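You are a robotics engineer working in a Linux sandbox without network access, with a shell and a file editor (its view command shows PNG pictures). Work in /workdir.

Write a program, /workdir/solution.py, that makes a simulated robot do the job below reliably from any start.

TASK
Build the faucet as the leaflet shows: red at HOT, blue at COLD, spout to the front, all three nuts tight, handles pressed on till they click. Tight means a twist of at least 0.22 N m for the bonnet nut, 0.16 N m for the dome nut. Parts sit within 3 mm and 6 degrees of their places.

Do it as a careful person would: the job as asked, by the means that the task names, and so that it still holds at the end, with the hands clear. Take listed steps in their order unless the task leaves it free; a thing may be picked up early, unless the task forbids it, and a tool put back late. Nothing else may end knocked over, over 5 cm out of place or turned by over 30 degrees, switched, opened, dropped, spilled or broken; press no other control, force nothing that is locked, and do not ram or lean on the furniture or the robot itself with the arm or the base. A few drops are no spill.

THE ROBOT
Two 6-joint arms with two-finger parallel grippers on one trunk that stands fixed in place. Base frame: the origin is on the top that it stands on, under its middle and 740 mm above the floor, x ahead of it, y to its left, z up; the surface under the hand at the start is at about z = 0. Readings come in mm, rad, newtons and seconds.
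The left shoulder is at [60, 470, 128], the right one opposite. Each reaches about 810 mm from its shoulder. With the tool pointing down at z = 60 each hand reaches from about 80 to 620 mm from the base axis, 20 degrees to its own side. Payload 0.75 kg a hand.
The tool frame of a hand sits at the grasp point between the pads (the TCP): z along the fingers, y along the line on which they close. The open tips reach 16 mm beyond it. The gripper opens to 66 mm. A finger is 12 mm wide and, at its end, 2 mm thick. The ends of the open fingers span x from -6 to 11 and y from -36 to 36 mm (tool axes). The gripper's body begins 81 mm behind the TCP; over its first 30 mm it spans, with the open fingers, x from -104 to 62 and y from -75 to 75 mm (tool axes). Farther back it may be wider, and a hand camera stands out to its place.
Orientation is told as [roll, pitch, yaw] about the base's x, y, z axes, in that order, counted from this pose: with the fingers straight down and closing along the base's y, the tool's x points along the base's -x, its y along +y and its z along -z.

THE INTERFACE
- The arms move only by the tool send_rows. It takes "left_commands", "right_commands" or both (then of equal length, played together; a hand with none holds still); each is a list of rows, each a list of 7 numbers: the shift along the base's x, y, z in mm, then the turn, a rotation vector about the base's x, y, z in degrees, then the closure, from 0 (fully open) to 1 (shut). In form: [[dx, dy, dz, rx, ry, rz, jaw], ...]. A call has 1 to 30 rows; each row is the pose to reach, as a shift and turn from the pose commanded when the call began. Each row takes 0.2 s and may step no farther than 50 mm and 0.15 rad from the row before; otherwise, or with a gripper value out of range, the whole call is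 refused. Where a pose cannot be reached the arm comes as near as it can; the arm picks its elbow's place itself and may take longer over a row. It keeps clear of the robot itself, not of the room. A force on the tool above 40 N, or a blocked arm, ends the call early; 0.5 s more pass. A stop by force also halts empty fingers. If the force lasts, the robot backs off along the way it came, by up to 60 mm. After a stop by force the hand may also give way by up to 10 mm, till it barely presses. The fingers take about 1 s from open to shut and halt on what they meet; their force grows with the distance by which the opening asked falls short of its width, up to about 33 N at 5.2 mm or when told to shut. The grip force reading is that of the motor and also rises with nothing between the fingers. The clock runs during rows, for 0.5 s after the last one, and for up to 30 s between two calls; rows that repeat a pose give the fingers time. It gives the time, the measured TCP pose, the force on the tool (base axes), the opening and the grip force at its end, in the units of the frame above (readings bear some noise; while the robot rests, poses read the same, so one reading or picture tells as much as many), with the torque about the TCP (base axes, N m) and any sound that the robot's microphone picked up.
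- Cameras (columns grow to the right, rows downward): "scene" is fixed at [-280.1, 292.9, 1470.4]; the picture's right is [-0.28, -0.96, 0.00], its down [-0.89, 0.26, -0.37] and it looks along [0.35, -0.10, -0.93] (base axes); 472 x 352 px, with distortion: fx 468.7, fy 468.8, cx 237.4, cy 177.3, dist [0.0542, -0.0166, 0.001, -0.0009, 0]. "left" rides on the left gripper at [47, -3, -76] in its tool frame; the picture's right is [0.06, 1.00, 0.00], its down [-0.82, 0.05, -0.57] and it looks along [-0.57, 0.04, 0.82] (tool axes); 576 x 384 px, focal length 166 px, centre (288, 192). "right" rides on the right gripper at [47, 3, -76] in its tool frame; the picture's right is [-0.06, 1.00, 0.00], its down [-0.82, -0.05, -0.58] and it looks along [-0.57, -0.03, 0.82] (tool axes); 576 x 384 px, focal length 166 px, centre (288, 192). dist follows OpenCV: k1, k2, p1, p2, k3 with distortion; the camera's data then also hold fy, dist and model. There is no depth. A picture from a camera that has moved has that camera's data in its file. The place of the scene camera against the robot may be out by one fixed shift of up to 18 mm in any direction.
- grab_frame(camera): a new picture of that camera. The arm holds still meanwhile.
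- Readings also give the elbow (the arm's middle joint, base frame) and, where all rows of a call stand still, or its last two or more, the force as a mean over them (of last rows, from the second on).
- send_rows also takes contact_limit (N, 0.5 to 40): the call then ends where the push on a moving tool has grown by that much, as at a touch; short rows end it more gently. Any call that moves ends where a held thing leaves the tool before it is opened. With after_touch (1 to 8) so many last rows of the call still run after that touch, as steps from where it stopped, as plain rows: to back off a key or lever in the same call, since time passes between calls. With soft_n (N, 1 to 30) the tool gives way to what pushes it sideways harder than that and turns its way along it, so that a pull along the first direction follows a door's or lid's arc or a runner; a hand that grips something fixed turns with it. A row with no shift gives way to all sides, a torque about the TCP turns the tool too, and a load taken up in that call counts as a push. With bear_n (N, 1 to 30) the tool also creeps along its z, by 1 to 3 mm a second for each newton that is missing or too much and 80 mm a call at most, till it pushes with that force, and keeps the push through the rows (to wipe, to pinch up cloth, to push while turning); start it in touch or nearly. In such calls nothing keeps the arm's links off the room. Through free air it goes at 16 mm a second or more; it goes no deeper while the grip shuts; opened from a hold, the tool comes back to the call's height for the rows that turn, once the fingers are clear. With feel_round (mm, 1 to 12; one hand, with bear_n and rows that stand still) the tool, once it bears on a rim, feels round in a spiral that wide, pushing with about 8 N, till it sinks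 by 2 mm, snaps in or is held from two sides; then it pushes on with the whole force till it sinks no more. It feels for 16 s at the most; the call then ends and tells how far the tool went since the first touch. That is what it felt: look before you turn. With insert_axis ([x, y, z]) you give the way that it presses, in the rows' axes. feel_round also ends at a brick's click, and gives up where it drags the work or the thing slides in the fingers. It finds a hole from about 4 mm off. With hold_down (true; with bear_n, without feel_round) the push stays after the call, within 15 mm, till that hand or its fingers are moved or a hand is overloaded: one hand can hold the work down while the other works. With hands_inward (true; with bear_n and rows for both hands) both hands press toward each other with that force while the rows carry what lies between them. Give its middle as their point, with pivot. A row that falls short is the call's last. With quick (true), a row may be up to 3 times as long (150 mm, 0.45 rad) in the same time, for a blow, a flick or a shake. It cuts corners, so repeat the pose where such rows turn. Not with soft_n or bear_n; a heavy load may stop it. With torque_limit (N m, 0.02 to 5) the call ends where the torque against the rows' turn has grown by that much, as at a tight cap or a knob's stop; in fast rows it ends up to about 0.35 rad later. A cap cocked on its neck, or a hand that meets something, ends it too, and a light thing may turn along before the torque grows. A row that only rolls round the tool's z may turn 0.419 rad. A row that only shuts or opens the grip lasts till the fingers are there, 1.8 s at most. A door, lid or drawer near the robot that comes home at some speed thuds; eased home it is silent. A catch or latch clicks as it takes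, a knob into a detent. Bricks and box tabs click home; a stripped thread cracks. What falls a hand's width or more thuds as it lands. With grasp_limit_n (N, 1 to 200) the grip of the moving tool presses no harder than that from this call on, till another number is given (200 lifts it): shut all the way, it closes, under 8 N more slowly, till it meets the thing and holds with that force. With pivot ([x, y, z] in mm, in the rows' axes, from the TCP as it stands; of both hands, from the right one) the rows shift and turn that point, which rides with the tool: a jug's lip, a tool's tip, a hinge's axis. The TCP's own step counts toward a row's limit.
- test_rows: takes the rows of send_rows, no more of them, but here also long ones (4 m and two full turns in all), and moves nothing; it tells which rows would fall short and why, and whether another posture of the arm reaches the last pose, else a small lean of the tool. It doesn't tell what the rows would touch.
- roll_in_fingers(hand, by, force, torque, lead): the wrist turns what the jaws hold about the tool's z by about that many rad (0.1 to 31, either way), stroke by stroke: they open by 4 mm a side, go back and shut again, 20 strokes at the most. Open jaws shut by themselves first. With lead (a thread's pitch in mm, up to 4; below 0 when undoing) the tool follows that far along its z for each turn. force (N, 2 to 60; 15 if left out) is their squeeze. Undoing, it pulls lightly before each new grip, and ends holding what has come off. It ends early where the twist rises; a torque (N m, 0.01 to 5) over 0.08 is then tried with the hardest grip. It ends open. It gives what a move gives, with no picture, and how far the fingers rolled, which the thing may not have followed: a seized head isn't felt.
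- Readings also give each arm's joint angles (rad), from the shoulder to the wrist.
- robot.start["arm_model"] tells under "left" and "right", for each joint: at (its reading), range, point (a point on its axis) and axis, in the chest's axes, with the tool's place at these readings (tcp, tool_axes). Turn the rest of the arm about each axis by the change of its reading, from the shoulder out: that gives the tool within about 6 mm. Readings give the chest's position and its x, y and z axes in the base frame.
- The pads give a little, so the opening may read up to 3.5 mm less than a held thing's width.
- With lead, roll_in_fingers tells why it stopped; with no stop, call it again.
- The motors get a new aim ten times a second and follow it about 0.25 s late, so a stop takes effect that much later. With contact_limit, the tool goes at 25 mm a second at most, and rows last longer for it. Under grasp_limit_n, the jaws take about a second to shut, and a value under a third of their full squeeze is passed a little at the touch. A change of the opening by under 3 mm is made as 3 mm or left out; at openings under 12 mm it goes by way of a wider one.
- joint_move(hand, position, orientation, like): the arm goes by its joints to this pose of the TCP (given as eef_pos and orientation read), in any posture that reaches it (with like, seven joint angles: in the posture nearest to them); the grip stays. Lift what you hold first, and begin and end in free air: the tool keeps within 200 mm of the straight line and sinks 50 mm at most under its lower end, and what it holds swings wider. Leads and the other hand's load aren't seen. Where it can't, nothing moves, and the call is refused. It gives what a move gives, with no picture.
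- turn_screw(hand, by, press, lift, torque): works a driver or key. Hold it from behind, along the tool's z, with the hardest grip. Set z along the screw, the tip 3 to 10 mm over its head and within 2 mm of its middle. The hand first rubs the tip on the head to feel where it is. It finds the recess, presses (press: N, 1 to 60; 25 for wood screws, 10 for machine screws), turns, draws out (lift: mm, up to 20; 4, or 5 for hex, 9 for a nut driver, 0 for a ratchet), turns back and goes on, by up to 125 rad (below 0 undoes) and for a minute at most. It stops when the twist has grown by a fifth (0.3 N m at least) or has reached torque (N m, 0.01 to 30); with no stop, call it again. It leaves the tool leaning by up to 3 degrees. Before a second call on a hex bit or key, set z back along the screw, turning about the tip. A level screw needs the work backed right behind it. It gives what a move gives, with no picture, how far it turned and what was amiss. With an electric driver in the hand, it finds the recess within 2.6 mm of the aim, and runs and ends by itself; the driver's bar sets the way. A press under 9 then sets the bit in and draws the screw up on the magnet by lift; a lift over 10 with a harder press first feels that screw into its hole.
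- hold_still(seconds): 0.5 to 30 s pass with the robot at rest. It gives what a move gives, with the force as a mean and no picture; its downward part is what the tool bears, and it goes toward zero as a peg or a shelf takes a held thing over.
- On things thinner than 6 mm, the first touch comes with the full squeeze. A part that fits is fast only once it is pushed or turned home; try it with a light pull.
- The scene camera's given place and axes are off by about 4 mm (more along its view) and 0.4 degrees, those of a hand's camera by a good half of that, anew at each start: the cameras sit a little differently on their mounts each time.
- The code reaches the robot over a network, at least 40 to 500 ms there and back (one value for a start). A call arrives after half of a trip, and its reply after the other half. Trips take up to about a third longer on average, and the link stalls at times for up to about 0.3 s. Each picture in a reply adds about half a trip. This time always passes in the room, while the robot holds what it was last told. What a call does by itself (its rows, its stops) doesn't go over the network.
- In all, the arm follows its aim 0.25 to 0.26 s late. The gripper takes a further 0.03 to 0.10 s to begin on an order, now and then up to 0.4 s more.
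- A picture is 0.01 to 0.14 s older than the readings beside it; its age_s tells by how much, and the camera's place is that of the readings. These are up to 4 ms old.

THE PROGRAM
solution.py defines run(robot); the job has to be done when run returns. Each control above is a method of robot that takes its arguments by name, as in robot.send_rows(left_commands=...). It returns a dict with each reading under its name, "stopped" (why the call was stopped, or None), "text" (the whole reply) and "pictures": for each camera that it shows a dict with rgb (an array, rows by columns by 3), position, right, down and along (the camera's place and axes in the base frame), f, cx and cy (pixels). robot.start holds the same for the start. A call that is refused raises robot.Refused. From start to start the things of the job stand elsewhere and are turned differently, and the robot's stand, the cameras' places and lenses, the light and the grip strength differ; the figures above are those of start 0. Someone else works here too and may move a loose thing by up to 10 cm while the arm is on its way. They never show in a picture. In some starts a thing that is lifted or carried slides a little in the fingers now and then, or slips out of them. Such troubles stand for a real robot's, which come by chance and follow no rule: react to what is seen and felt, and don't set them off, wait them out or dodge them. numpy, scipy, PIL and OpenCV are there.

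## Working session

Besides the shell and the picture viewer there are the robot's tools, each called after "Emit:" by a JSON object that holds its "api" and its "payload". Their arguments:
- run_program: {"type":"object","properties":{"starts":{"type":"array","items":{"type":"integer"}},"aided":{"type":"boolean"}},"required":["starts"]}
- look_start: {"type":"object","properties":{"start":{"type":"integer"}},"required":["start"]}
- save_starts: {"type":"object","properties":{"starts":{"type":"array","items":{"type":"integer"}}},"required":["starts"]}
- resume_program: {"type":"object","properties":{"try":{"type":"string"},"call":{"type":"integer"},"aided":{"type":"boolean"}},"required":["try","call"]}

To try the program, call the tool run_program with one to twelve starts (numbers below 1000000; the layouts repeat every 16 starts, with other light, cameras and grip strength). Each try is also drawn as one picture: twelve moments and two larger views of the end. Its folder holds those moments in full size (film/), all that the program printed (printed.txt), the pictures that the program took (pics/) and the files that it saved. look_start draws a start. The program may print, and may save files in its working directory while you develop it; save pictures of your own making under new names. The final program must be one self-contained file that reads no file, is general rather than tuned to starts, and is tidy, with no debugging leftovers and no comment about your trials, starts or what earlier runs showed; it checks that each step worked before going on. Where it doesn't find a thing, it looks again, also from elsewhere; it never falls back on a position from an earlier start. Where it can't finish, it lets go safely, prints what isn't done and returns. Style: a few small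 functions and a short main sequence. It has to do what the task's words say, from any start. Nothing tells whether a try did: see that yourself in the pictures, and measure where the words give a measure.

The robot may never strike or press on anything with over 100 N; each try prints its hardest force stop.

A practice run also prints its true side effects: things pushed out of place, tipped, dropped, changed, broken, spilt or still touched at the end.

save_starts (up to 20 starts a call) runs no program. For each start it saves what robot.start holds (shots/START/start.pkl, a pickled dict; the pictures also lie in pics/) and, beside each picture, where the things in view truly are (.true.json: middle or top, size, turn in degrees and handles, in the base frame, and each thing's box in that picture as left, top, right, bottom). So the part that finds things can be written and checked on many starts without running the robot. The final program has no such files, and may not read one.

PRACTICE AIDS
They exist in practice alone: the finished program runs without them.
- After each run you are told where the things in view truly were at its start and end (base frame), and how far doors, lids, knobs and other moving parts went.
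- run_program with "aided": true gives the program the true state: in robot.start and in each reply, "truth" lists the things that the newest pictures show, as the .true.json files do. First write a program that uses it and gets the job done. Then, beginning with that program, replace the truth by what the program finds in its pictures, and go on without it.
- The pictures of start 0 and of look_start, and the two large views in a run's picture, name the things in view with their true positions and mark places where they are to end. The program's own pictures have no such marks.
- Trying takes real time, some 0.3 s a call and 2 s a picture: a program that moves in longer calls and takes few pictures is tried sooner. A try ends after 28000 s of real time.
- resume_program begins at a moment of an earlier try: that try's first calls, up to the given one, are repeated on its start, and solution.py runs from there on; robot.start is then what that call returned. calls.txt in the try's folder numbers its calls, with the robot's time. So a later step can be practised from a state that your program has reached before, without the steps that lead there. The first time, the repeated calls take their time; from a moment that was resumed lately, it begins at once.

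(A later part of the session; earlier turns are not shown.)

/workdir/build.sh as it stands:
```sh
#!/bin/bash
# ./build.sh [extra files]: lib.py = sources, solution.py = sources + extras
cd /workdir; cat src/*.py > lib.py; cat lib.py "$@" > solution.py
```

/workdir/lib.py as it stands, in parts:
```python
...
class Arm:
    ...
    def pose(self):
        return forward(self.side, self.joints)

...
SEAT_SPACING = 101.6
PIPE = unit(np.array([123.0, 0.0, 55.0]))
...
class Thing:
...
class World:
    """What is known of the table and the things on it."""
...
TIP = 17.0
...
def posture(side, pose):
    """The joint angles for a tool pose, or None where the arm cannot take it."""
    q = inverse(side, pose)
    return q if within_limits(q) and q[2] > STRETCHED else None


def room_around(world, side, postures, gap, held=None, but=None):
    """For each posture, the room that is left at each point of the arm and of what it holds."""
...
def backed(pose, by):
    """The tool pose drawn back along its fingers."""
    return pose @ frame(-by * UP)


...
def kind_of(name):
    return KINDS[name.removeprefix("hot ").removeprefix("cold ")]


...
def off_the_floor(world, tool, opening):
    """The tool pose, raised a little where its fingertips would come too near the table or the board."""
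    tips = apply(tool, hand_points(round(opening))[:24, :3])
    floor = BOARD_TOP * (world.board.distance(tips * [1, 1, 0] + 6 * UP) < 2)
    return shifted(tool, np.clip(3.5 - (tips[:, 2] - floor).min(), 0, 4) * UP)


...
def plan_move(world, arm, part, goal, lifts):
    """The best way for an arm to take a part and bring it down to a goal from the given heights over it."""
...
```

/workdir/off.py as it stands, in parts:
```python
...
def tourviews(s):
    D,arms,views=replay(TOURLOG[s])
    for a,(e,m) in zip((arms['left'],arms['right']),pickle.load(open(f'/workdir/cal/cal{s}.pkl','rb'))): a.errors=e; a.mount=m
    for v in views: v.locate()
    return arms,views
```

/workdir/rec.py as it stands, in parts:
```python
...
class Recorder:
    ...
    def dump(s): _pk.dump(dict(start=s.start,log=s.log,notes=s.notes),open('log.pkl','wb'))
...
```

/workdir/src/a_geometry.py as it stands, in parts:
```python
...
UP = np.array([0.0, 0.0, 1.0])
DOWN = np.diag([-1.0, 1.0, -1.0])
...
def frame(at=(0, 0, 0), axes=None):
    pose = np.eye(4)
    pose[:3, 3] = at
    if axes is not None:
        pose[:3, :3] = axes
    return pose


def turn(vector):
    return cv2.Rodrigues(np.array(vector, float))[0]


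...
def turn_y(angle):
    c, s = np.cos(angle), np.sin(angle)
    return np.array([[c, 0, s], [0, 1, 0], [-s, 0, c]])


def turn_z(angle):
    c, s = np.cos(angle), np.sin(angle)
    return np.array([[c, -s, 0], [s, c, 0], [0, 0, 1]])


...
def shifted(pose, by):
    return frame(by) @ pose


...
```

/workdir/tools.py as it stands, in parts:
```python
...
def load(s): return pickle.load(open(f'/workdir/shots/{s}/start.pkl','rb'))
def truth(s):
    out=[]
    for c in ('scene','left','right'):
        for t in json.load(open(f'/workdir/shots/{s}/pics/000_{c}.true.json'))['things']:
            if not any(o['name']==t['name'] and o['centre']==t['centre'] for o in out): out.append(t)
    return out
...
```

```bash
cd /workdir && cat rec.py off.py det.py tools.py; cat e1.py | head -120
```

```text
import pickle as _pk, time as _time
class Recorder:
    def __init__(s, robot):
        s.robot=robot; s.start=robot.start; s.Refused=robot.Refused; s.log=[]; s.notes=[]; s.truth={}
    def __getattr__(s, name):
        def call(**kw):
            r=getattr(s.robot,name)(**kw); s.log.append((name,kw,r)); return r
        return call
    def note(s,*a): s.notes.append((len(s.log),)+a)
    def dump(s): _pk.dump(dict(start=s.start,log=s.log,notes=s.notes),open('log.pkl','wb'))
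def true_things(robot,name):
    for _,_,r in reversed([(0,0,robot.start)]+robot.log):
        t=[t for t in r.get('truth',[]) if t['name']==name]
        if t: return t
    return []
"""offline helpers: rebuild Views from a run's log"""
from lib import *
from tools import *
np.set_printoptions(precision=1,suppress=True,linewidth=200)
class FakeRobot:
    def __init__(s,start): s.start=start
def replay(run):
    D=pickle.load(open(f'/workdir/runs/{run}/log.pkl','rb'))
    rb=FakeRobot(D['start']); arms={s:Arm(rb,s) for s in('left','right')}
    for n in D['notes']:
        if n[1]=='errors':
            arms[n[2]].errors=n[3]
            if len(n)>4: arms[n[2]].mount=n[4]
    tags={n[0]-1:n[3] for n in D['notes'] if n[1]=='view'}
    views=[]
    for i,(name,kw,r) in enumerate(D['log']):
        if name=='grab_frame':
            if kw['camera']=='scene': continue
            a=arms[kw['camera']]; v=View(a,r['pictures'][a.side]); v.tag=tags.get(i,''); v.call=i+1; v.truth=r.get('truth'); views.append(v)
        elif name!='test_rows':
            for a in arms.values(): a.reply=r
    for a in arms.values():
        vs=[v for v in views if v.arm is a][:len(TOURS[a.side])]
        if vs: a.table_tint=table_tint(vs)
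    return D,arms,views
def crop(v,P,half,size=400,img=None):
    """undistorted virtual-camera crop centred on point P, upright; half = half width in mm"""
    P=np.array(P,float); z=unit(P-v.eye); x=unit(np.cross(z,UP)) if abs(z[2])<0.97 else unit(np.cross(z,-v.camera[:3,1])); y=np.cross(z,x)
    g=np.linspace(-half,half,size); G=P+g[None,:,None]*x+g[:,None,None]*y
    px=v.project(G).astype(np.float32)
    im=cv2.remap(v.rgb if img is None else img,px[...,0],px[...,1],cv2.INTER_CUBIC)
    def to(Q):
        d=np.asarray(Q,float)-v.eye; d=d*((P-v.eye)@z/(d@z))[...,None]+v.eye-P
        return (np.stack([d@x,d@y],-1)+half)/(2*half)*(size-1)
    return im,to
def overlay(v,shape,pose,P,half,size=450,col=(0,255,0)):
    im,to=crop(v,P,half,size); im=im.copy()
    eye=apply(np.linalg.inv(pose),v.eye); p,d=shape.edges(eye,1.5)
    st=np.geomspace(1.2,120,22); vis=(shape.distance(p[:,None]+unit(eye-p)[:,None]*st[:,None]).min(1)>-0.25)&(shape.distance(p)>-.4)
    for x,y in to(apply(pose,p[vis])): cv2.circle(im,(int(round(x)),int(round(y))),0,col,-1); cv2.circle(im,(int(round(x))+1,int(round(y))),0,col,-1)
    return im
TOURLOG={int(p.split('start')[1])%16:p.split('/')[-1] for p in glob.glob('/workdir/runs/00[89]_start*')}
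def true_pose(t):
    n={'faucet base':'base','swivel spout':'spout'}.get(t['name'],t['name'])
    if n not in SHAPES: return None
    c=t['centre']; z=t['foot_top_z'][0]; a=turn_z(np.radians(t['yaw']))
    if n=='spout':
        a=turn_z(np.radians(t['yaw']-90)); return Thing(n,frame(np.array([c[0],c[1],z])-a@[91,0,0],a))
    return Thing(n,frame([c[0],c[1],z],a))
COLS=np.array([(255,0,0),(0,0,255),(255,210,0),(170,170,170),(0,170,0),(70,30,0)],np.float32)
def paintim(p): return np.clip(p@COLS,0,255).astype(np.uint8)
def tourviews(s):
    D,arms,views=replay(TOURLOG[s])
    for a,(e,m) in zip((arms['left'],arms['right']),pickle.load(open(f'/workdir/cal/cal{s}.pkl','rb'))): a.errors=e; a.mount=m
    for v in views: v.locate()
    return arms,views
from off import *
import time,sys
tn={'spout':'swivel spout'}
ims=[]
for s in map(int,sys.argv[1:]):
    arms,views=tourviews(s); t0=time.time()
    W=World(views,find_base(views),find_board(views)); out=[]
    for name in LOOKS:
        C=W.candidates(name,views); TT=[t for t in truth(s) if t['name']==tn.get(name,name)]
        got=[]
        for c in C:
            if all(np.linalg.norm(c.middle-g.middle)>(20 if name!='spout' else 60) for g in got): got.append(c)
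        n=len(TT); f=lambda c:'%d/%d'%(100*c.score[0],100*c.score[1])
        o=''.join(w[0] for w in name.split())
        for c in got[:n]:
            t=min(TT,key=lambda t:np.linalg.norm(c.middle-t['centre'])); e=np.linalg.norm(c.middle-t['centre']); tl=np.degrees(np.arccos(np.clip(c.axis[2],-1,1)))
            o+=' '+f(c)+(' ERR%.0f'%e if e>13 else '')+(' TILT%.0f/%.0f'%(tl,t['tilt']) if abs(tl-t['tilt'])>6 else '')
        if len(got)>n: o+=' ('+f(got[n])+')'
        W.loose+=got[:n]; out.append(o)
    print(s,'|'.join(out),'%.0fs'%(time.time()-t0),flush=True)
    pickle.dump([(t.name,t.pose) for t in W.things()],open(f'/workdir/cal/things{s}.pkl','wb'))
    im=paintim(paint_map(views,0))//2; d=np.min([t.distance(GRID+30*UP) for t in W.fixed],0); im[np.abs(d)<2]=(255,0,255)
    for t in W.things():
        for p in apply(t.pose,t.shape.points[::5]):
            r,c=((p-GRID[0,0])[:2]/CELL).astype(int)
            if 0<=r<380 and 0<=c<560 and t.name!='leaflet': im[r,c]=255
    save(f'w{s}',im[::-1,::-1])
import pickle, json, glob, numpy as np, cv2
def load(s): return pickle.load(open(f'/workdir/shots/{s}/start.pkl','rb'))
def truth(s):
    out=[]
    for c in ('scene','left','right'):
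        for t in json.load(open(f'/workdir/shots/{s}/pics/000_{c}.true.json'))['things']:
            if not any(o['name']==t['name'] and o['centre']==t['centre'] for o in out): out.append(t)
    return out
def save(name,rgb): cv2.imwrite(f'/workdir/v/{name}.png',np.ascontiguousarray(rgb[...,::-1]))
def sheet(ims,cols,scale=1):
    ims=[cv2.resize(i,None,fx=scale,fy=scale,interpolation=cv2.INTER_CUBIC) if scale!=1 else i for i in ims]
    h=max(i.shape[0] for i in ims); w=max(i.shape[1] for i in ims)
    rows=(len(ims)+cols-1)//cols
    o=np.zeros((rows*h,cols*w,3),np.uint8)
    for k,i in enumerate(ims):
        o[k//cols*h:k//cols*h+i.shape[0],k%cols*w:k%cols*w+i.shape[1]]=i
    return o
def proj(c,P):
    d=np.asarray(P,float)-c['position']
    x=d@c['right'];y=d@c['down'];z=d@c['along']
    x=x/z;y=y/z
    if 'dist' in c:
        k1,k2,p1,p2,k3=c['dist'];r=x*x+y*y;s=1+k1*r+k2*r*r+k3*r**3
        x,y=x*s+2*p1*x*y+p2*(r+2*x*x),y*s+p1*(r+2*y*y)+2*p2*x*y
    return np.stack([c['cx']+c['f']*x,c['cy']+c.get('fy',c['f'])*y],-1)
def topview(c,z=0,x0=-150,x1=800,y0=-400,y1=800,res=2):
    X,Y=np.meshgrid(np.arange(x1,x0,-res),np.arange(y1,y0,-res),indexing='ij')
    uv=proj(c,np.stack([X,Y,X*0+z],-1)).astype(np.float32)
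    return cv2.remap(c['rgb'],uv[...,0],uv[...,1],cv2.INTER_CUBIC)
def main(robot):
    L,R,G,base=setup(robot); park(L)
    dome=G('dome nut')[0]; h=G('hot handle')[0]
    held=pick(R,dome.moved(shifted(dome.pose,[0,0,0])),0,39,pitch=-20,top=40); g=frame([200,-100,1])@frame(-(R.goal@held.pose)[:3,3])@R.goal; go(R,g,150); R.set_gap(66); R.slide(shifted(g,[0,0,100])); dome=dome.moved(frame([200,-100,0]))
    yaw=(np.degrees(heading(h.pose[:3,0]))+45)%90
    held=pick(R,h,6,yaw); g=hand_pose([150,60,held.at[2]+1],0,0,90); go(R,g,150); R.set_gap(50); R.slide(shifted(g,[0,0,100])); park(R)
    held=pick(L,G('bearing ring')[0],-3,0)
    held,base,g=align(L,held,base,[0,0,66],0,60); down(L,g,(3,),''); leave(L,g,'bearing ring')
    sp=G('spout')[0]; yaw=np.degrees(heading(sp.pose[:3,0])); yaw=(yaw+360)%360-180
    held=pick(L,sp,18,yaw,opening=45,top=75,dx=72)
    L.slide(shifted(L.goal,[0,0,60]))
    held,base,g=align(L,held,base,[0,0,70],-1,56); down(L,g,(30,10),''); v=leave(L,g,'swivel spout',45)
    g=hand_pose(apply(base.pose,[0,0,70+43+16.5]),0,0,0); L.slide(shifted(L.goal,[0,0,60])); go(L,shifted(g,[0,0,25]),220); L.set_gap(28); L.settle(); down(L,g,(5,-5),'')
    L.slide(shifted(g,[0,0,60])); tshow(L,'swivel spout',g[:3,3],'pressed')
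    name='hot cartridge'; x=-101.6
    held=pick(L,G(name)[0],21,0,50)
    held,base,g=align(L,held,base,[x,0,60],0,15); down(L,g,(-2,),name); leave(L,g,name,45)
    held=pick(L,dome,4,-60); held,base,g=align(L,held,base,[0,0,113],0,13); down(L,g,(8,5,2),''); tshow(L,'dome nut',g[:3,3],'on')
    screw(L,'dome nut',apply(base.pose,[0,0,118]),38,4,0.3); v=tshow(L,'swivel spout',g[:3,3],'after dome')
    held=pick(L,h.moved(frame([150,60,0])),6,0); held,base,g=align(L,held,base,[x,0,93],0,16)
    for z in (12,8,4,0,-4,-8,-12):
        down(L,g,(z,),''); tshow(L,'hot handle',g[:3,3],'on')
    leave(L,g,'hot handle')
```

```bash
cd /workdir && cat exp.py; ls runs; python - <<'E'
import json
from tools import *
for t in truth(5): print(t)
E
```

```text
np.set_printoptions(precision=1,suppress=True,linewidth=200)
def tp(t):
    n={'faucet base':'base','swivel spout':'spout'}.get(t['name'],t['name'])
    if n not in SHAPES: return None
    c=t['centre']; z=t['foot_top_z'][0]; a=turn_z(np.radians(t['yaw']))
    if n=='spout':
        a=turn_z(np.radians(t['yaw']-90)); return Thing(n,frame(np.array([c[0],c[1],z])-a@[91,0,0],a))
    return Thing(n,frame([c[0],c[1],z],a))
def look(a,tag):
    v=a.look(); a.robot.note('view',a.side,tag); v.truth=a.robot.log[-1][2].get('truth',[]); return v
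def tr(v,name,P):
    t=[t for t in v.truth if t['name']==name]
    if not t: return None
    return min(t,key=lambda t:np.linalg.norm(np.array(t['centre'])-P))
def st(a,tag):
    r=a.reply; p=a.pose; c=a.goal
    print(f"  {tag}: t={r['t']:.0f} at",p[:3,3],'miss',p[:3,3]-c[:3,3],np.degrees(turn_vector(p[:3,:3]@c[:3,:3].T)),'F',np.array(a.reading('contact_force')),'Tz %.2f'%a.reading('ft_torque')[2],'gap',a.gap,'grip',a.reading('gripper_force'),r['stopped'] or '',{k:r[k] for k in r if 'sound' in k})
def go(a,pose,z=200):
    p=a.goal
    if p[2,3]<z: a.slide(shifted(p,[0,0,z-p[2,3]]),rest=0)
    a.swing(inverse(a.side,shifted(pose,[0,0,max(z-pose[2,3],0)])),rest=0); a.slide(pose)
def pick(a,th,tipz,yaw,opening=66,top=60,dx=0,pitch=0):
    for k in range(3):
        go(a,hand_pose(apply(th.pose,[dx,0,top+16]),0,pitch,yaw),120 if k else 200); a.set_gap(opening)
        v=look(a,'pre '+th.name); t=tr(v,{'spout':'swivel spout'}.get(th.name,th.name),th.middle); n=tp(t)
        moved=np.linalg.norm(n.at-th.at)>8
        th=fit(n,[v],[4,4,1,0,0,0.1]); print(th.name,'fit',th.at,'true',n.at)
        if not moved: break
    g=hand_pose(apply(th.pose,[dx,0,tipz+16]),0,pitch,yaw)
    a.slide(shifted(g,[0,0,10])); a.settle(); a.slide(g,step=4)
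    a.set_gap(0); st(a,'shut'); assert a.gap>5
    hold=np.linalg.inv(a.pose)@th.pose
    a.slide(shifted(g,[0,0,70]))
    return th.moved(hold)
def inhand(a,held,v):
    f=fit(held.moved(v.tool@held.pose),[v],[3,1.5,2,0.03,0.08,0.02],axes=v.tool[:3,:3])
    h=f.moved(np.linalg.inv(v.tool)@f.pose); print('  in hand',h.at,np.degrees(h.axis[:2]),'was',held.at); return h
def align(a,held,base,local,yaw,above):
    """local = foot's place on the base"""
    for h in (above+30,above+8):
        P=apply(base.pose,local)+[0,0,h]
        g=hand_pose([0,0,0],0,0,yaw); g[:3,:3]=swivel(g[:3,:3]@held.axis,UP)@g[:3,:3]; g[:3,3]=P-g[:3,:3]@held.at
        if h>above+20: go(a,g,190)
        else: a.slide(g)
        a.settle(); v=look(a,'over '+held.name); held=inhand(a,held,v)
        base=fit(base,[v],[3,3,2,0,0,0.02],[held.moved(v.tool@held.pose)]); pass
    P=apply(base.pose,local)
    g=hand_pose([0,0,0],0,0,yaw); g[:3,:3]=swivel(g[:3,:3]@held.axis,UP)@g[:3,:3]; g[:3,3]=P-g[:3,:3]@held.at
    a.slide(shifted(g,[0,0,above+3])); a.settle(0.7); st(a,'aligned')
    return held,base,g
def run(robot):
    robot=Recorder(robot)
    try: main(robot)
    finally: robot.dump()
def setup(robot):
    L,R=Arm(robot,'left'),Arm(robot,'right')
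    park(R); views=tour(L)+tour(R)
    calibrate([L,R],views)
    for a in (L,R): robot.note('errors',a.side,a.errors.copy(),a.mount.copy())
    T=[tp(t) for t in robot.grab_frame(camera='scene')['truth']]; T=[t for t in T if t]
    G=lambda n:[t for t in T if t.name==n]
    return L,R,G,fit(G('base')[0],views,[5,5,3,0,0,0.1])
def show(a,name,P,tag):
    v=look(a,tag); print('  TRUE',tag,{k:x for k,x in (tr(v,name,P) or {}).items() if k not in('box','size')}); return v
def snd(r):
    return [l for l in r['text'].split('\n') if not l.startswith(('left','right','chest','t:'))]
def st(a,tag):
    r=a.reply; p=a.pose; c=a.goal
    print(f"  {tag}: at",p[:3,3],'miss',p[:3,3]-c[:3,3],np.degrees(turn_vector(p[:3,:3]@c[:3,:3].T)),'F',np.array(a.reading('contact_force')),'Tz %.2f'%a.reading('ft_torque')[2],'gap',a.gap,*snd(r))
def tshow(a,name,P,tag):
    v=look(a,tag); t=tr(v,name,P) or {}; b=tr(v,'faucet base',P) or {}
    print('  TRUE',tag,name,t.get('centre'),t.get('yaw'),t.get('tilt'),t.get('foot_top_z'),'base',b.get('centre'),b.get('yaw')); return v
def transfer(R,th,spot,tipz):
    held=pick(R,th,tipz,30)
    g=hand_pose([spot[0],spot[1],held.at[2]],0,0,30); go(R,g,150); R.set_gap(66); R.slide(shifted(g,[0,0,100]))
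    return th.moved(frame([spot[0],spot[1],0]))
def roll(a,q6,**o):
    q=a.planned.copy(); n=int(abs(q6-q[5])/0.13)+1
    return a.follow([np.r_[q[:5],x] for x in np.linspace(q[5],q6,n+1)[1:]],**o)
def screw(L,name,g,gap,strokes,target):
    for k in range(strokes):
        while L.planned[5]<2.8:
            roll(L,min(L.planned[5]+(0.9 if k<2 else 0.25),2.81))
            tz=L.reading('ft_torque')[2]; lag=L.planned[5]-L.joints[5]
            if k>=2 and (abs(tz)>0.08 or snd(L.reply)): st(L,f'q6 {L.planned[5]:.2f} lag {lag:.3f}'); tshow(L,name,g[:3,3],'turn')
            if abs(tz)>target or snd(L.reply): break
        st(L,f'stroke {k}'); tshow(L,name,g[:3,3],'stroke')
        if abs(tz)>target or snd(L.reply): break
        L.set_gap(gap+10); roll(L,-2.8); p=L.goal; L.slide(shifted(p,[0,0,-1.0])); L.set_gap(0)
    L.set_gap(gap+14); p=L.goal; L.slide(shifted(p,[0,0,70]))

def screw(L,name,P,gap,tipz,target,yaw0=None):
    total=0
    for k in range(7):
        q=inverse('left',hand_pose(P+[0,0,tipz+16-total*1.5/6.28],0,0,0)); q[5]=-2.85
        L.set_gap(gap+12); roll(L,q[5]); L.follow([q]); L.settle(); L.set_gap(0); st(L,'grip')
        stop=roll(L,2.85,firm=False,torque_limit=0.15); total+=L.joints[5]+2.85
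        st(L,f'stroke {k} total {total:.1f}'); tshow(L,name,P,'stroke')
        if stop:
            for i in range(8):
                if L.planned[5]>2.9 or abs(L.reading('ft_torque')[2])>target: break
                roll(L,L.planned[5]+0.025,firm=False,rest=2); st(L,f'lag {L.planned[5]-L.joints[5]:.3f} q {L.joints[5]:.3f}')
            if abs(L.reading('ft_torque')[2])>target: break
    tshow(L,name,P,'end'); roll(L,L.joints[5],firm=False); L.set_gap(gap+14); L.slide(shifted(L.goal,[0,0,70]))
def down(L,g,zs,name):
    for z in zs:
        L.slide(shifted(g,[0,0,z]),step=3,rest=2); st(L,f'z{z}')
def leave(L,g,name,gap=66):
    L.slide(frame([*g[:2,3],L.pose[2,3]],g[:3,:3]),firm=False); L.set_gap(gap); L.slide(shifted(L.goal,[0,0,60])); return tshow(L,name,g[:3,3],'left')
002_start1
003_start3
004_start6
005_start10
006_start5
006_start9
007_start5
008_start0
008_start1
008_start2
008_start3
008_start4
008_start6
008_start7
008_start8
009_start10
009_start11
009_start12
009_start13
009_start14
009_start15
009_start21
009_start9
010_start5
011_start5
012_start5
013_start5
014_start5
015_start5
016_start5
{'name': 'faucet base', 'centre': [356.0, 152.0, 63.0], 'size': [300.0, 110.0, 126.0], 'yaw': -91.0, 'tilt': 0, 'foot_top_z': [0.0, 126.0], 'box': [197, 139, 270, 219]}
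{'name': 'hot cartridge', 'centre': [184.0, 266.0, 24.0], 'size': [22.0, 22.0, 48.0], 'yaw': 94.0, 'tilt': 0, 'foot_top_z': [0.0, 49.0], 'box': [166, 166, 173, 178]}
{'name': 'bell cover', 'centre': [173.0, 156.0, 14.0], 'size': [51.0, 51.0, 28.0], 'yaw': 169.0, 'tilt': 0, 'foot_top_z': [0.0, 28.0], 'box': [171, 190, 187, 207]}
{'name': 'cold cartridge', 'centre': [244.0, 155.0, 24.0], 'size': [22.0, 22.0, 48.0], 'yaw': 130.0, 'tilt': 0, 'foot_top_z': [0.0, 49.0], 'box': [196, 182, 204, 195]}
{'name': 'bell cover', 'centre': [244.0, 30.0, 14.0], 'size': [51.0, 51.0, 28.0], 'yaw': 87.0, 'tilt': 0, 'foot_top_z': [0.0, 28.0], 'box': [209, 210, 226, 227]}
{'name': 'bearing ring', 'centre': [261.0, 405.0, 22.0], 'size': [39.0, 39.0, 4.0], 'yaw': -80.0, 'tilt': 0, 'foot_top_z': [20.0, 24.0], 'box': [169, 134, 180, 143]}
{'name': 'swivel spout', 'centre': [346.0, 495.0, 57.0], 'size': [39.0, 221.0, 91.0], 'yaw': -80.0, 'tilt': 0, 'foot_top_z': [12.0, 103.0], 'box': [158, 96, 212, 123]}
{'name': 'bonnet nut', 'centre': [159.0, -28.0, 8.0], 'size': [34.0, 34.0, 16.0], 'yaw': 38.0, 'tilt': 0, 'foot_top_z': [0.0, 16.0], 'box': [193, 238, 205, 251]}
{'name': 'hot handle', 'centre': [444.0, -181.0, 13.0], 'size': [60.0, 60.0, 26.0], 'yaw': -80.0, 'tilt': 0, 'foot_top_z': [0.0, 26.0], 'box': [304, 236, 321, 251]}
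{'name': 'bonnet nut', 'centre': [257.0, -77.0, 8.0], 'size': [34.0, 34.0, 16.0], 'yaw': -70.0, 'tilt': 0, 'foot_top_z': [0.0, 16.0], 'box': [232, 237, 243, 250]}
{'name': 'cold handle', 'centre': [338.0, -92.0, 13.0], 'size': [60.0, 60.0, 26.0], 'yaw': -37.0, 'tilt': 0, 'foot_top_z': [0.0, 26.0], 'box': [254, 226, 275, 244]}
{'name': 'dome nut', 'centre': [539.0, -80.0, 11.0], 'size': [39.0, 39.0, 22.0], 'yaw': -83.0, 'tilt': 0, 'foot_top_z': [0.0, 22.0], 'box': [313, 202, 326, 215]}
{'name': 'small-parts cup', 'centre': [389.0, -380.0, 50.0], 'size': [58.0, 90.0, 100.0], 'yaw': -92.0, 'tilt': 0, 'foot_top_z': [0.0, 100.0], 'box': [316, 285, 365, 330]}
{'name': 'mesh lid', 'centre': [409.0, -473.0, 13.0], 'size': [58.0, 90.0, 26.0], 'yaw': -87.0, 'tilt': 0, 'foot_top_z': [0.0, 26.0], 'box': [345, 320, 389, 357]}
{'name': 'slotted lid', 'centre': [409.0, -563.0, 13.0], 'size': [58.0, 90.0, 26.0], 'yaw': -88.0, 'tilt': 0, 'foot_top_z': [0.0, 26.0], 'box': [391, 353, 401, 357]}
{'name': 'cutlery cup', 'centre': [249.0, -380.0, 50.0], 'size': [58.0, 90.0, 100.0], 'yaw': -88.0, 'tilt': 0, 'foot_top_z': [0.0, 100.0], 'box': [273, 307, 317, 356]}
```

View /workdir/start0/pics/000_scene.png

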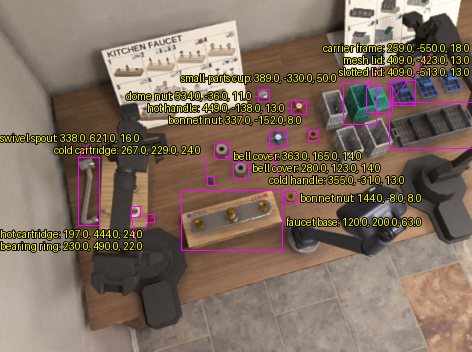

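```bash
cd /workdir && cp -r src bak/src2 && ./build.sh && cat > mkworld.py <<'E'
from off import *
import sys
for s in map(int,sys.argv[1:]):
    arms,views=tourviews(s)
    T=[Thing(n,p) for n,p in pickle.load(open(f'/workdir/cal/things{s}.pkl','rb'))]
    W=World(views,T[0],T[1]); W.loose=T[4:]
    pickle.dump(W,open(f'/workdir/cal/world{s}.pkl','wb'))
E
(./py mkworld.py 0 1 2 3 4 5 6 7 & ./py mkworld.py 8 9 10 11 12 13 14 15; wait); ls -la cal/world0.pkl
cat > plantest.py <<'E'
from off import *
import sys,time
ORDER=[('hot cartridge',-1),('cold cartridge',1),('bonnet nut',-1),('bonnet nut',1),('bell cover',-1),('bell cover',1),('bearing ring',0),('spout',0),('dome nut',0),('hot handle',-1),('cold handle',1)]
DROP={'cartridge':8,'bonnet nut':4,'bell cover':4,'bearing ring':6,'spout':25,'dome nut':4,'handle':4}
class A: 
    def __init__(s,side): s.side=side
for s in map(int,sys.argv[1:]):
    W=pickle.load(open(f'/workdir/cal/world{s}.pkl','rb')); out=[]; t0=time.time()
    for name,k in ORDER:
        kind=kind_of(name); goal=W.base.pose@frame((k*SEAT_SPACING,0,kind.home),turn_z(-np.pi/2))
        lifts=(DROP[name.removeprefix('hot ').removeprefix('cold ')],kind.clear-kind.home+12)
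        P=[plan_move(W,A(side),p,goal,lifts) for p in W.loose if p.name==name for side in('left','right')]
        b=min(P,key=lambda p:p.cost)
        o=''.join(w[0] for w in name.split())
        if b.grasp is None: out.append(o+' --')
        else:
            t=b.part.pose@b.grasp; out.append(f'{o} {b.arm.side[0]}{b.cost:.1f}'+(f'/{np.degrees(np.arccos(-t[2,2])):.0f}°' if t[2,2]>-.99 else ''))
        W.loose=[p for p in W.loose if p is not b.part]; W.mounted.append(Thing(name,goal))
    print(s,' | '.join(out),'%.0fs'%(time.time()-t0),flush=True)
E
(./py plantest.py 0 1 2 3 4 5 6 7 > /tmp/p1 2>&1 & ./py plantest.py 8 9 10 11 12 13 14 15 >/tmp/p2 2>&1; wait); cat /tmp/p1 /tmp/p2
```

```text
-rw-r--r-- 1 agent agent 8830898 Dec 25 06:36 cal/world0.pkl
0 hc l2.3 | cc l2.3 | bn l4.3 | bn l10.7/30° | bc l3.2 | bc l3.2 | br l4.5 | s -- | dn r11.1/45° | hh r8.7/15° | ch l7.7/15° 4s
1 hc l2.3 | cc l2.3 | bn l4.2 | bn r9.0/15° | bc l3.2 | bc l3.2 | br l4.8 | s l2.0 | dn l9.6/30° | hh -- | ch l8.3/15° 4s
2 hc l2.3 | cc l2.9 | bn l6.7 | bn l8.5/15° | bc l3.2 | bc l3.2 | br l5.8 | s l3.1/18° | dn -- | hh -- | ch l8.5/15° 5s
3 hc l2.3 | cc l2.3 | bn l4.3 | bn l6.9 | bc l3.1 | bc l3.2 | br l4.9 | s l2.0 | dn l11.1/45° | hh -- | ch l8.0/15° 4s
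4 hc l2.3 | cc -- | bn l5.0 | bn l6.2 | bc l3.1 | bc l3.1 | br l4.9 | s l2.0 | dn r11.1/45° | hh l11.2/45° | ch r7.3/15° 3s
5 hc l2.3 | cc l2.3 | bn l4.2 | bn l8.0/15° | bc l3.1 | bc l3.2 | br l4.7 | s l2.0 | dn r11.2/45° | hh -- | ch r7.9/15° 4s
6 hc l2.3 | cc l2.3 | bn l4.2 | bn l9.5/30° | bc l3.1 | bc l3.2 | br l4.6 | s l2.1 | dn l13.1/45° | hh r9.6/30° | ch l7.6/15° 4s
7 hc l2.8 | cc l2.3 | bn l4.4 | bn l4.9 | bc l3.4 | bc l8.1/15° | br l4.8 | s l2.0 | dn r10.2/30° | hh r7.7/15° | ch l11.7/45° 4s
8 hc l2.5 | cc l2.3 | bn l5.0 | bn l9.0/15° | bc l3.2 | bc r8.7/30° | br l5.0 | s l2.0 | dn l11.4/45° | hh l11.1/45° | ch r9.1/30° 4s
9 hc l2.3 | cc -- | bn l4.2 | bn l8.1/15° | bc l3.1 | bc l3.3 | br l4.5 | s l2.0 | dn r11.6/45° | hh -- | ch l8.4/15° 3s
10 hc l2.3 | cc l6.3/15° | bn l4.3 | bn l4.9 | bc l7.1/15° | bc r8.7/30° | br l4.7 | s l2.0 | dn r9.5/30° | hh l11.3/45° | ch l8.6/15° 5s
11 hc l2.4 | cc l2.3 | bn l4.2 | bn l6.8 | bc l3.2 | bc l3.2 | br l4.8 | s l2.0 | dn l11.4/45° | hh l10.7/30° | ch l7.7/15° 3s
12 hc l2.3 | cc l2.3 | bn l8.0/15° | bn r9.5/15° | bc l3.2 | bc l8.4/15° | br l5.0 | s l2.0 | dn r11.5/45° | hh -- | ch l7.7/15° 5s
13 hc l2.3 | cc l2.3 | bn l4.2 | bn l6.2 | bc l3.2 | bc r8.7/30° | br l4.8 | s l2.0 | dn r11.9/45° | hh -- | ch l8.0/15° 4s
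14 hc l2.3 | cc -- | bn l8.0/15° | bn l11.0/45° | bc l3.2 | bc -- | br l4.8 | s l2.0 | dn r11.1/45° | hh r7.5/15° | ch l7.8/15° 5s
15 hc l2.3 | cc l2.3 | bn l4.3 | bn r5.3 | bc l3.1 | bc r3.3 | br l4.8 | s -- | dn r7.8/15° | hh r7.6/15° | ch r3.4 5s
```

```bash
cd /workdir && cat > /tmp/sp.py <<'E'
from off import *
import sys
class A: 
    def __init__(s,side): s.side=side
for s in (0,15):
    W=pickle.load(open(f'/workdir/cal/world{s}.pkl','rb')); p=[p for p in W.loose if p.name=='spout'][0]
    print(p.pose.round(2), [t for t in truth(s) if 'spout' in t['name']], W.fixed[0].normals,W.fixed[0].levels, W.board.pose.round(2))
    W.loose=[p]
    goal=W.base.pose@frame((0,0,70),turn_z(-np.pi/2))
    for roll in range(-90,91,15):
      row=[]
      for pitch,flip in itertools.product((-25,0,25),(0,np.pi)):
        axes = turn(np.radians(roll) * PIPE) @ turn_y(np.radians(pitch)) @ turn_z(flip) @ DOWN
        g=frame((72,0,34),axes)@frame((6-TIP)*UP); t=p.pose@g
        if t[2,2]>-.45: continue
        def rm(t,gap,but):
            q=posture('left',t)
            return 'ik' if q is None else '%d'%room_around(W,'left',[q],gap,but=but).min()
        row.append('/'.join([rm(off_the_floor(W,t,30),30,None),rm(backed(t,55),30,None),rm(shifted(goal@g,25*UP),26,p),rm(shifted(goal@g,68*UP),26,p)]))
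      if row: print(roll,row)
E
./py /tmp/sp.py
```

```text
[[ -1.   -0.1  -0.1 437.1]
 [ -0.1  -0.2   1.  584. ]
 [ -0.1   1.    0.2  16.7]
 [  0.    0.    0.    1. ]] [{'name': 'swivel spout', 'centre': [338.0, 621.0, 16.0], 'size': [39.0, 221.0, 91.0], 'yaw': -175.0, 'tilt': 90, 'foot_top_z': [-9.0, 40.0], 'box': [78, 157, 99, 225]}] [[-0. -1.  0.]] [-686.5] [[  1.    0.2   0.  328.6]
 [ -0.2   1.    0.  503.8]
 [  0.    0.    1.   -1.3]
 [  0.    0.    0.    1. ]]
-90 ['0/9/13/45', '0/9/-6/25', '-13/-11/48/67', '-13/-11/21/54', '-28/-35/50/67', '-28/-35/53/70']
-75 ['-24/-28/29/61', '-24/-28/14/53', '-36/-47/49/67', '-36/-47/45/59', '-43/-59/50/67', '-43/-59/53/70']
-60 ['-46/-64/42/64', '-46/-64/41/67', '-66/-90/49/67', '-66/-90/55/71', '-72/-96/50/67', '-72/-96/54/70']
-45 ['-91/-121/41/43', '-91/-121/41/43', '-109/-143/49/67', '-109/-143/ik/ik', '-102/-134/51/68', '-102/-134/ik/ik']
-30 ['-130/-170/41/58', '-130/-170/41/58', '-144/-188/49/68', '-144/-188/54/72']
[[  0.9  -0.1  -0.3 256.5]
 [  0.3   0.1   0.9 507.7]
 [ -0.1  -1.    0.1  19.4]
 [  0.    0.    0.    1. ]] [{'name': 'swivel spout', 'centre': [326.0, 580.0, 16.0], 'size': [39.0, 221.0, 91.0], 'yaw': -161.0, 'tilt': 90, 'foot_top_z': [-9.0, 40.0], 'box': [82, 95, 107, 155]}] [[ 0. -1.  0.]] [-635.] [[  1.    0.    0.  345.5]
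 [ -0.    1.    0.  424.5]
 [  0.    0.    1.   -0.1]
 [  0.    0.    0.    1. ]]
30 ['-115/-147/41/67', '-101/-134/41/72', '-151/-197/49/68', '-151/-197/54/72']
45 ['-99/-125/41/ik', '-74/-100/41/ik', '-127/-166/49/67', '-127/-166/54/72', '-151/-197/51/68', '-151/-197/56/71']
60 ['-78/-95/ik/ik', '-41/-58/ik/ik', '-96/-128/49/67', '-96/-128/55/71', '-129/-169/50/67', '-129/-169/54/70']
75 ['-53/-60/ik/ik', 'ik/ik/ik/ik', '-79/-102/49/67', 'ik/ik/45/71', '-104/-138/50/67', 'ik/ik/53/70']
90 ['-27/-24/ik/ik', '0/4/ik/ik', '-63/-76/48/67', '-29/-42/21/54', '-81/-108/50/67', '-78/-105/53/70']
```

```bash
cd /workdir && df -h . | tail -1; du -sh runs/016_start5 runs/016_start5/*; tail -5 runs/016_start5/calls.txt | cut -c1-200; ./py - <<'E'
import pickle
D=pickle.load(open('/workdir/runs/016_start5/log.pkl','rb'))
for n,kw,r in D['log'][-3:]:
    print(n,list(r.keys()),list(r.get('pictures',{})), len(r.get('truth',[])))
print([r for n,kw,r in D['log'] if n=='send_rows'][-1]['text'])
E
```

```text
/dev/vda        252G  2.9G   79G   4% /
63M	runs/016_start5
373 523.1 s grab_frame
374 524.2 s send_rows
375 526.1 s send_rows
376 527.5 s send_rows
377 527.6 s grab_frame
send_rows ['stopped', 'text', 't', 'left_eef_pos', 'left_orientation', 'left_contact_force', 'left_mean force', 'left_ft_torque', 'left_finger_gap', 'left_gripper_force', 'left_joint angles', 'left_elbow', 'right_eef_pos', 'right_orientation', 'right_contact_force', 'right_mean force', 'right_ft_torque', 'right_finger_gap', 'right_gripper_force', 'right_joint angles', 'right_elbow', "left joints allow a turn about the tool's z of", 'chest position', 'chest axes', 'truth', 'pictures'] [] 16
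send_rows ['stopped', 'text', 't', 'left_eef_pos', 'left_orientation', 'left_contact_force', 'left_ft_torque', 'left_finger_gap', 'left_gripper_force', 'left_joint angles', 'left_elbow', 'right_eef_pos', 'right_orientation', 'right_contact_force', 'right_ft_torque', 'right_finger_gap', 'right_gripper_force', 'right_joint angles', 'right_elbow', "left joints allow a turn about the tool's z of", 'chest position', 'chest axes', 'truth', 'pictures'] [] 16
grab_frame ['stopped', 'text', 'taken', 'truth', 'pictures'] ['left'] 16
t: 527.5
left_eef_pos: [353.8, 251.8, 192.3]
left_orientation: [-0.028, 0.053, -0.023]
left_contact_force: [0.2, -0.2, -3.5]
left_ft_torque: [-0.06, -0.12, 0.02]
left_finger_gap: 66.1
left_gripper_force: 0.0
left_joint angles: [0.611, 0.047, 0.0, 1.635, 0.052, 1.489, 0.583]
left_elbow: [120.1, 428.0, 425.0]
right_eef_pos: [369.9, -448.0, 296.5]
right_orientation: [0.024, 0.011, 0.025]
right_contact_force: [0.2, 0.2, 0.0]
right_ft_torque: [0.01, -0.01, -0.02]
right_finger_gap: 50.2
right_gripper_force: 0.0
right_joint angles: [0.054, -0.133, 0.0, 1.492, 0.026, 1.792, 0.035]
right_elbow: [78.9, -468.9, 432.9]
left joints allow a turn about the tool's z of: [3.491, -2.443]
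chest position: [-0.1, 0.0, 128.0]
chest axes: [[1.0, 0.0, 0.0], [0.0, 1.0, 0.0], [0.0, 0.0, 1.0]]
```

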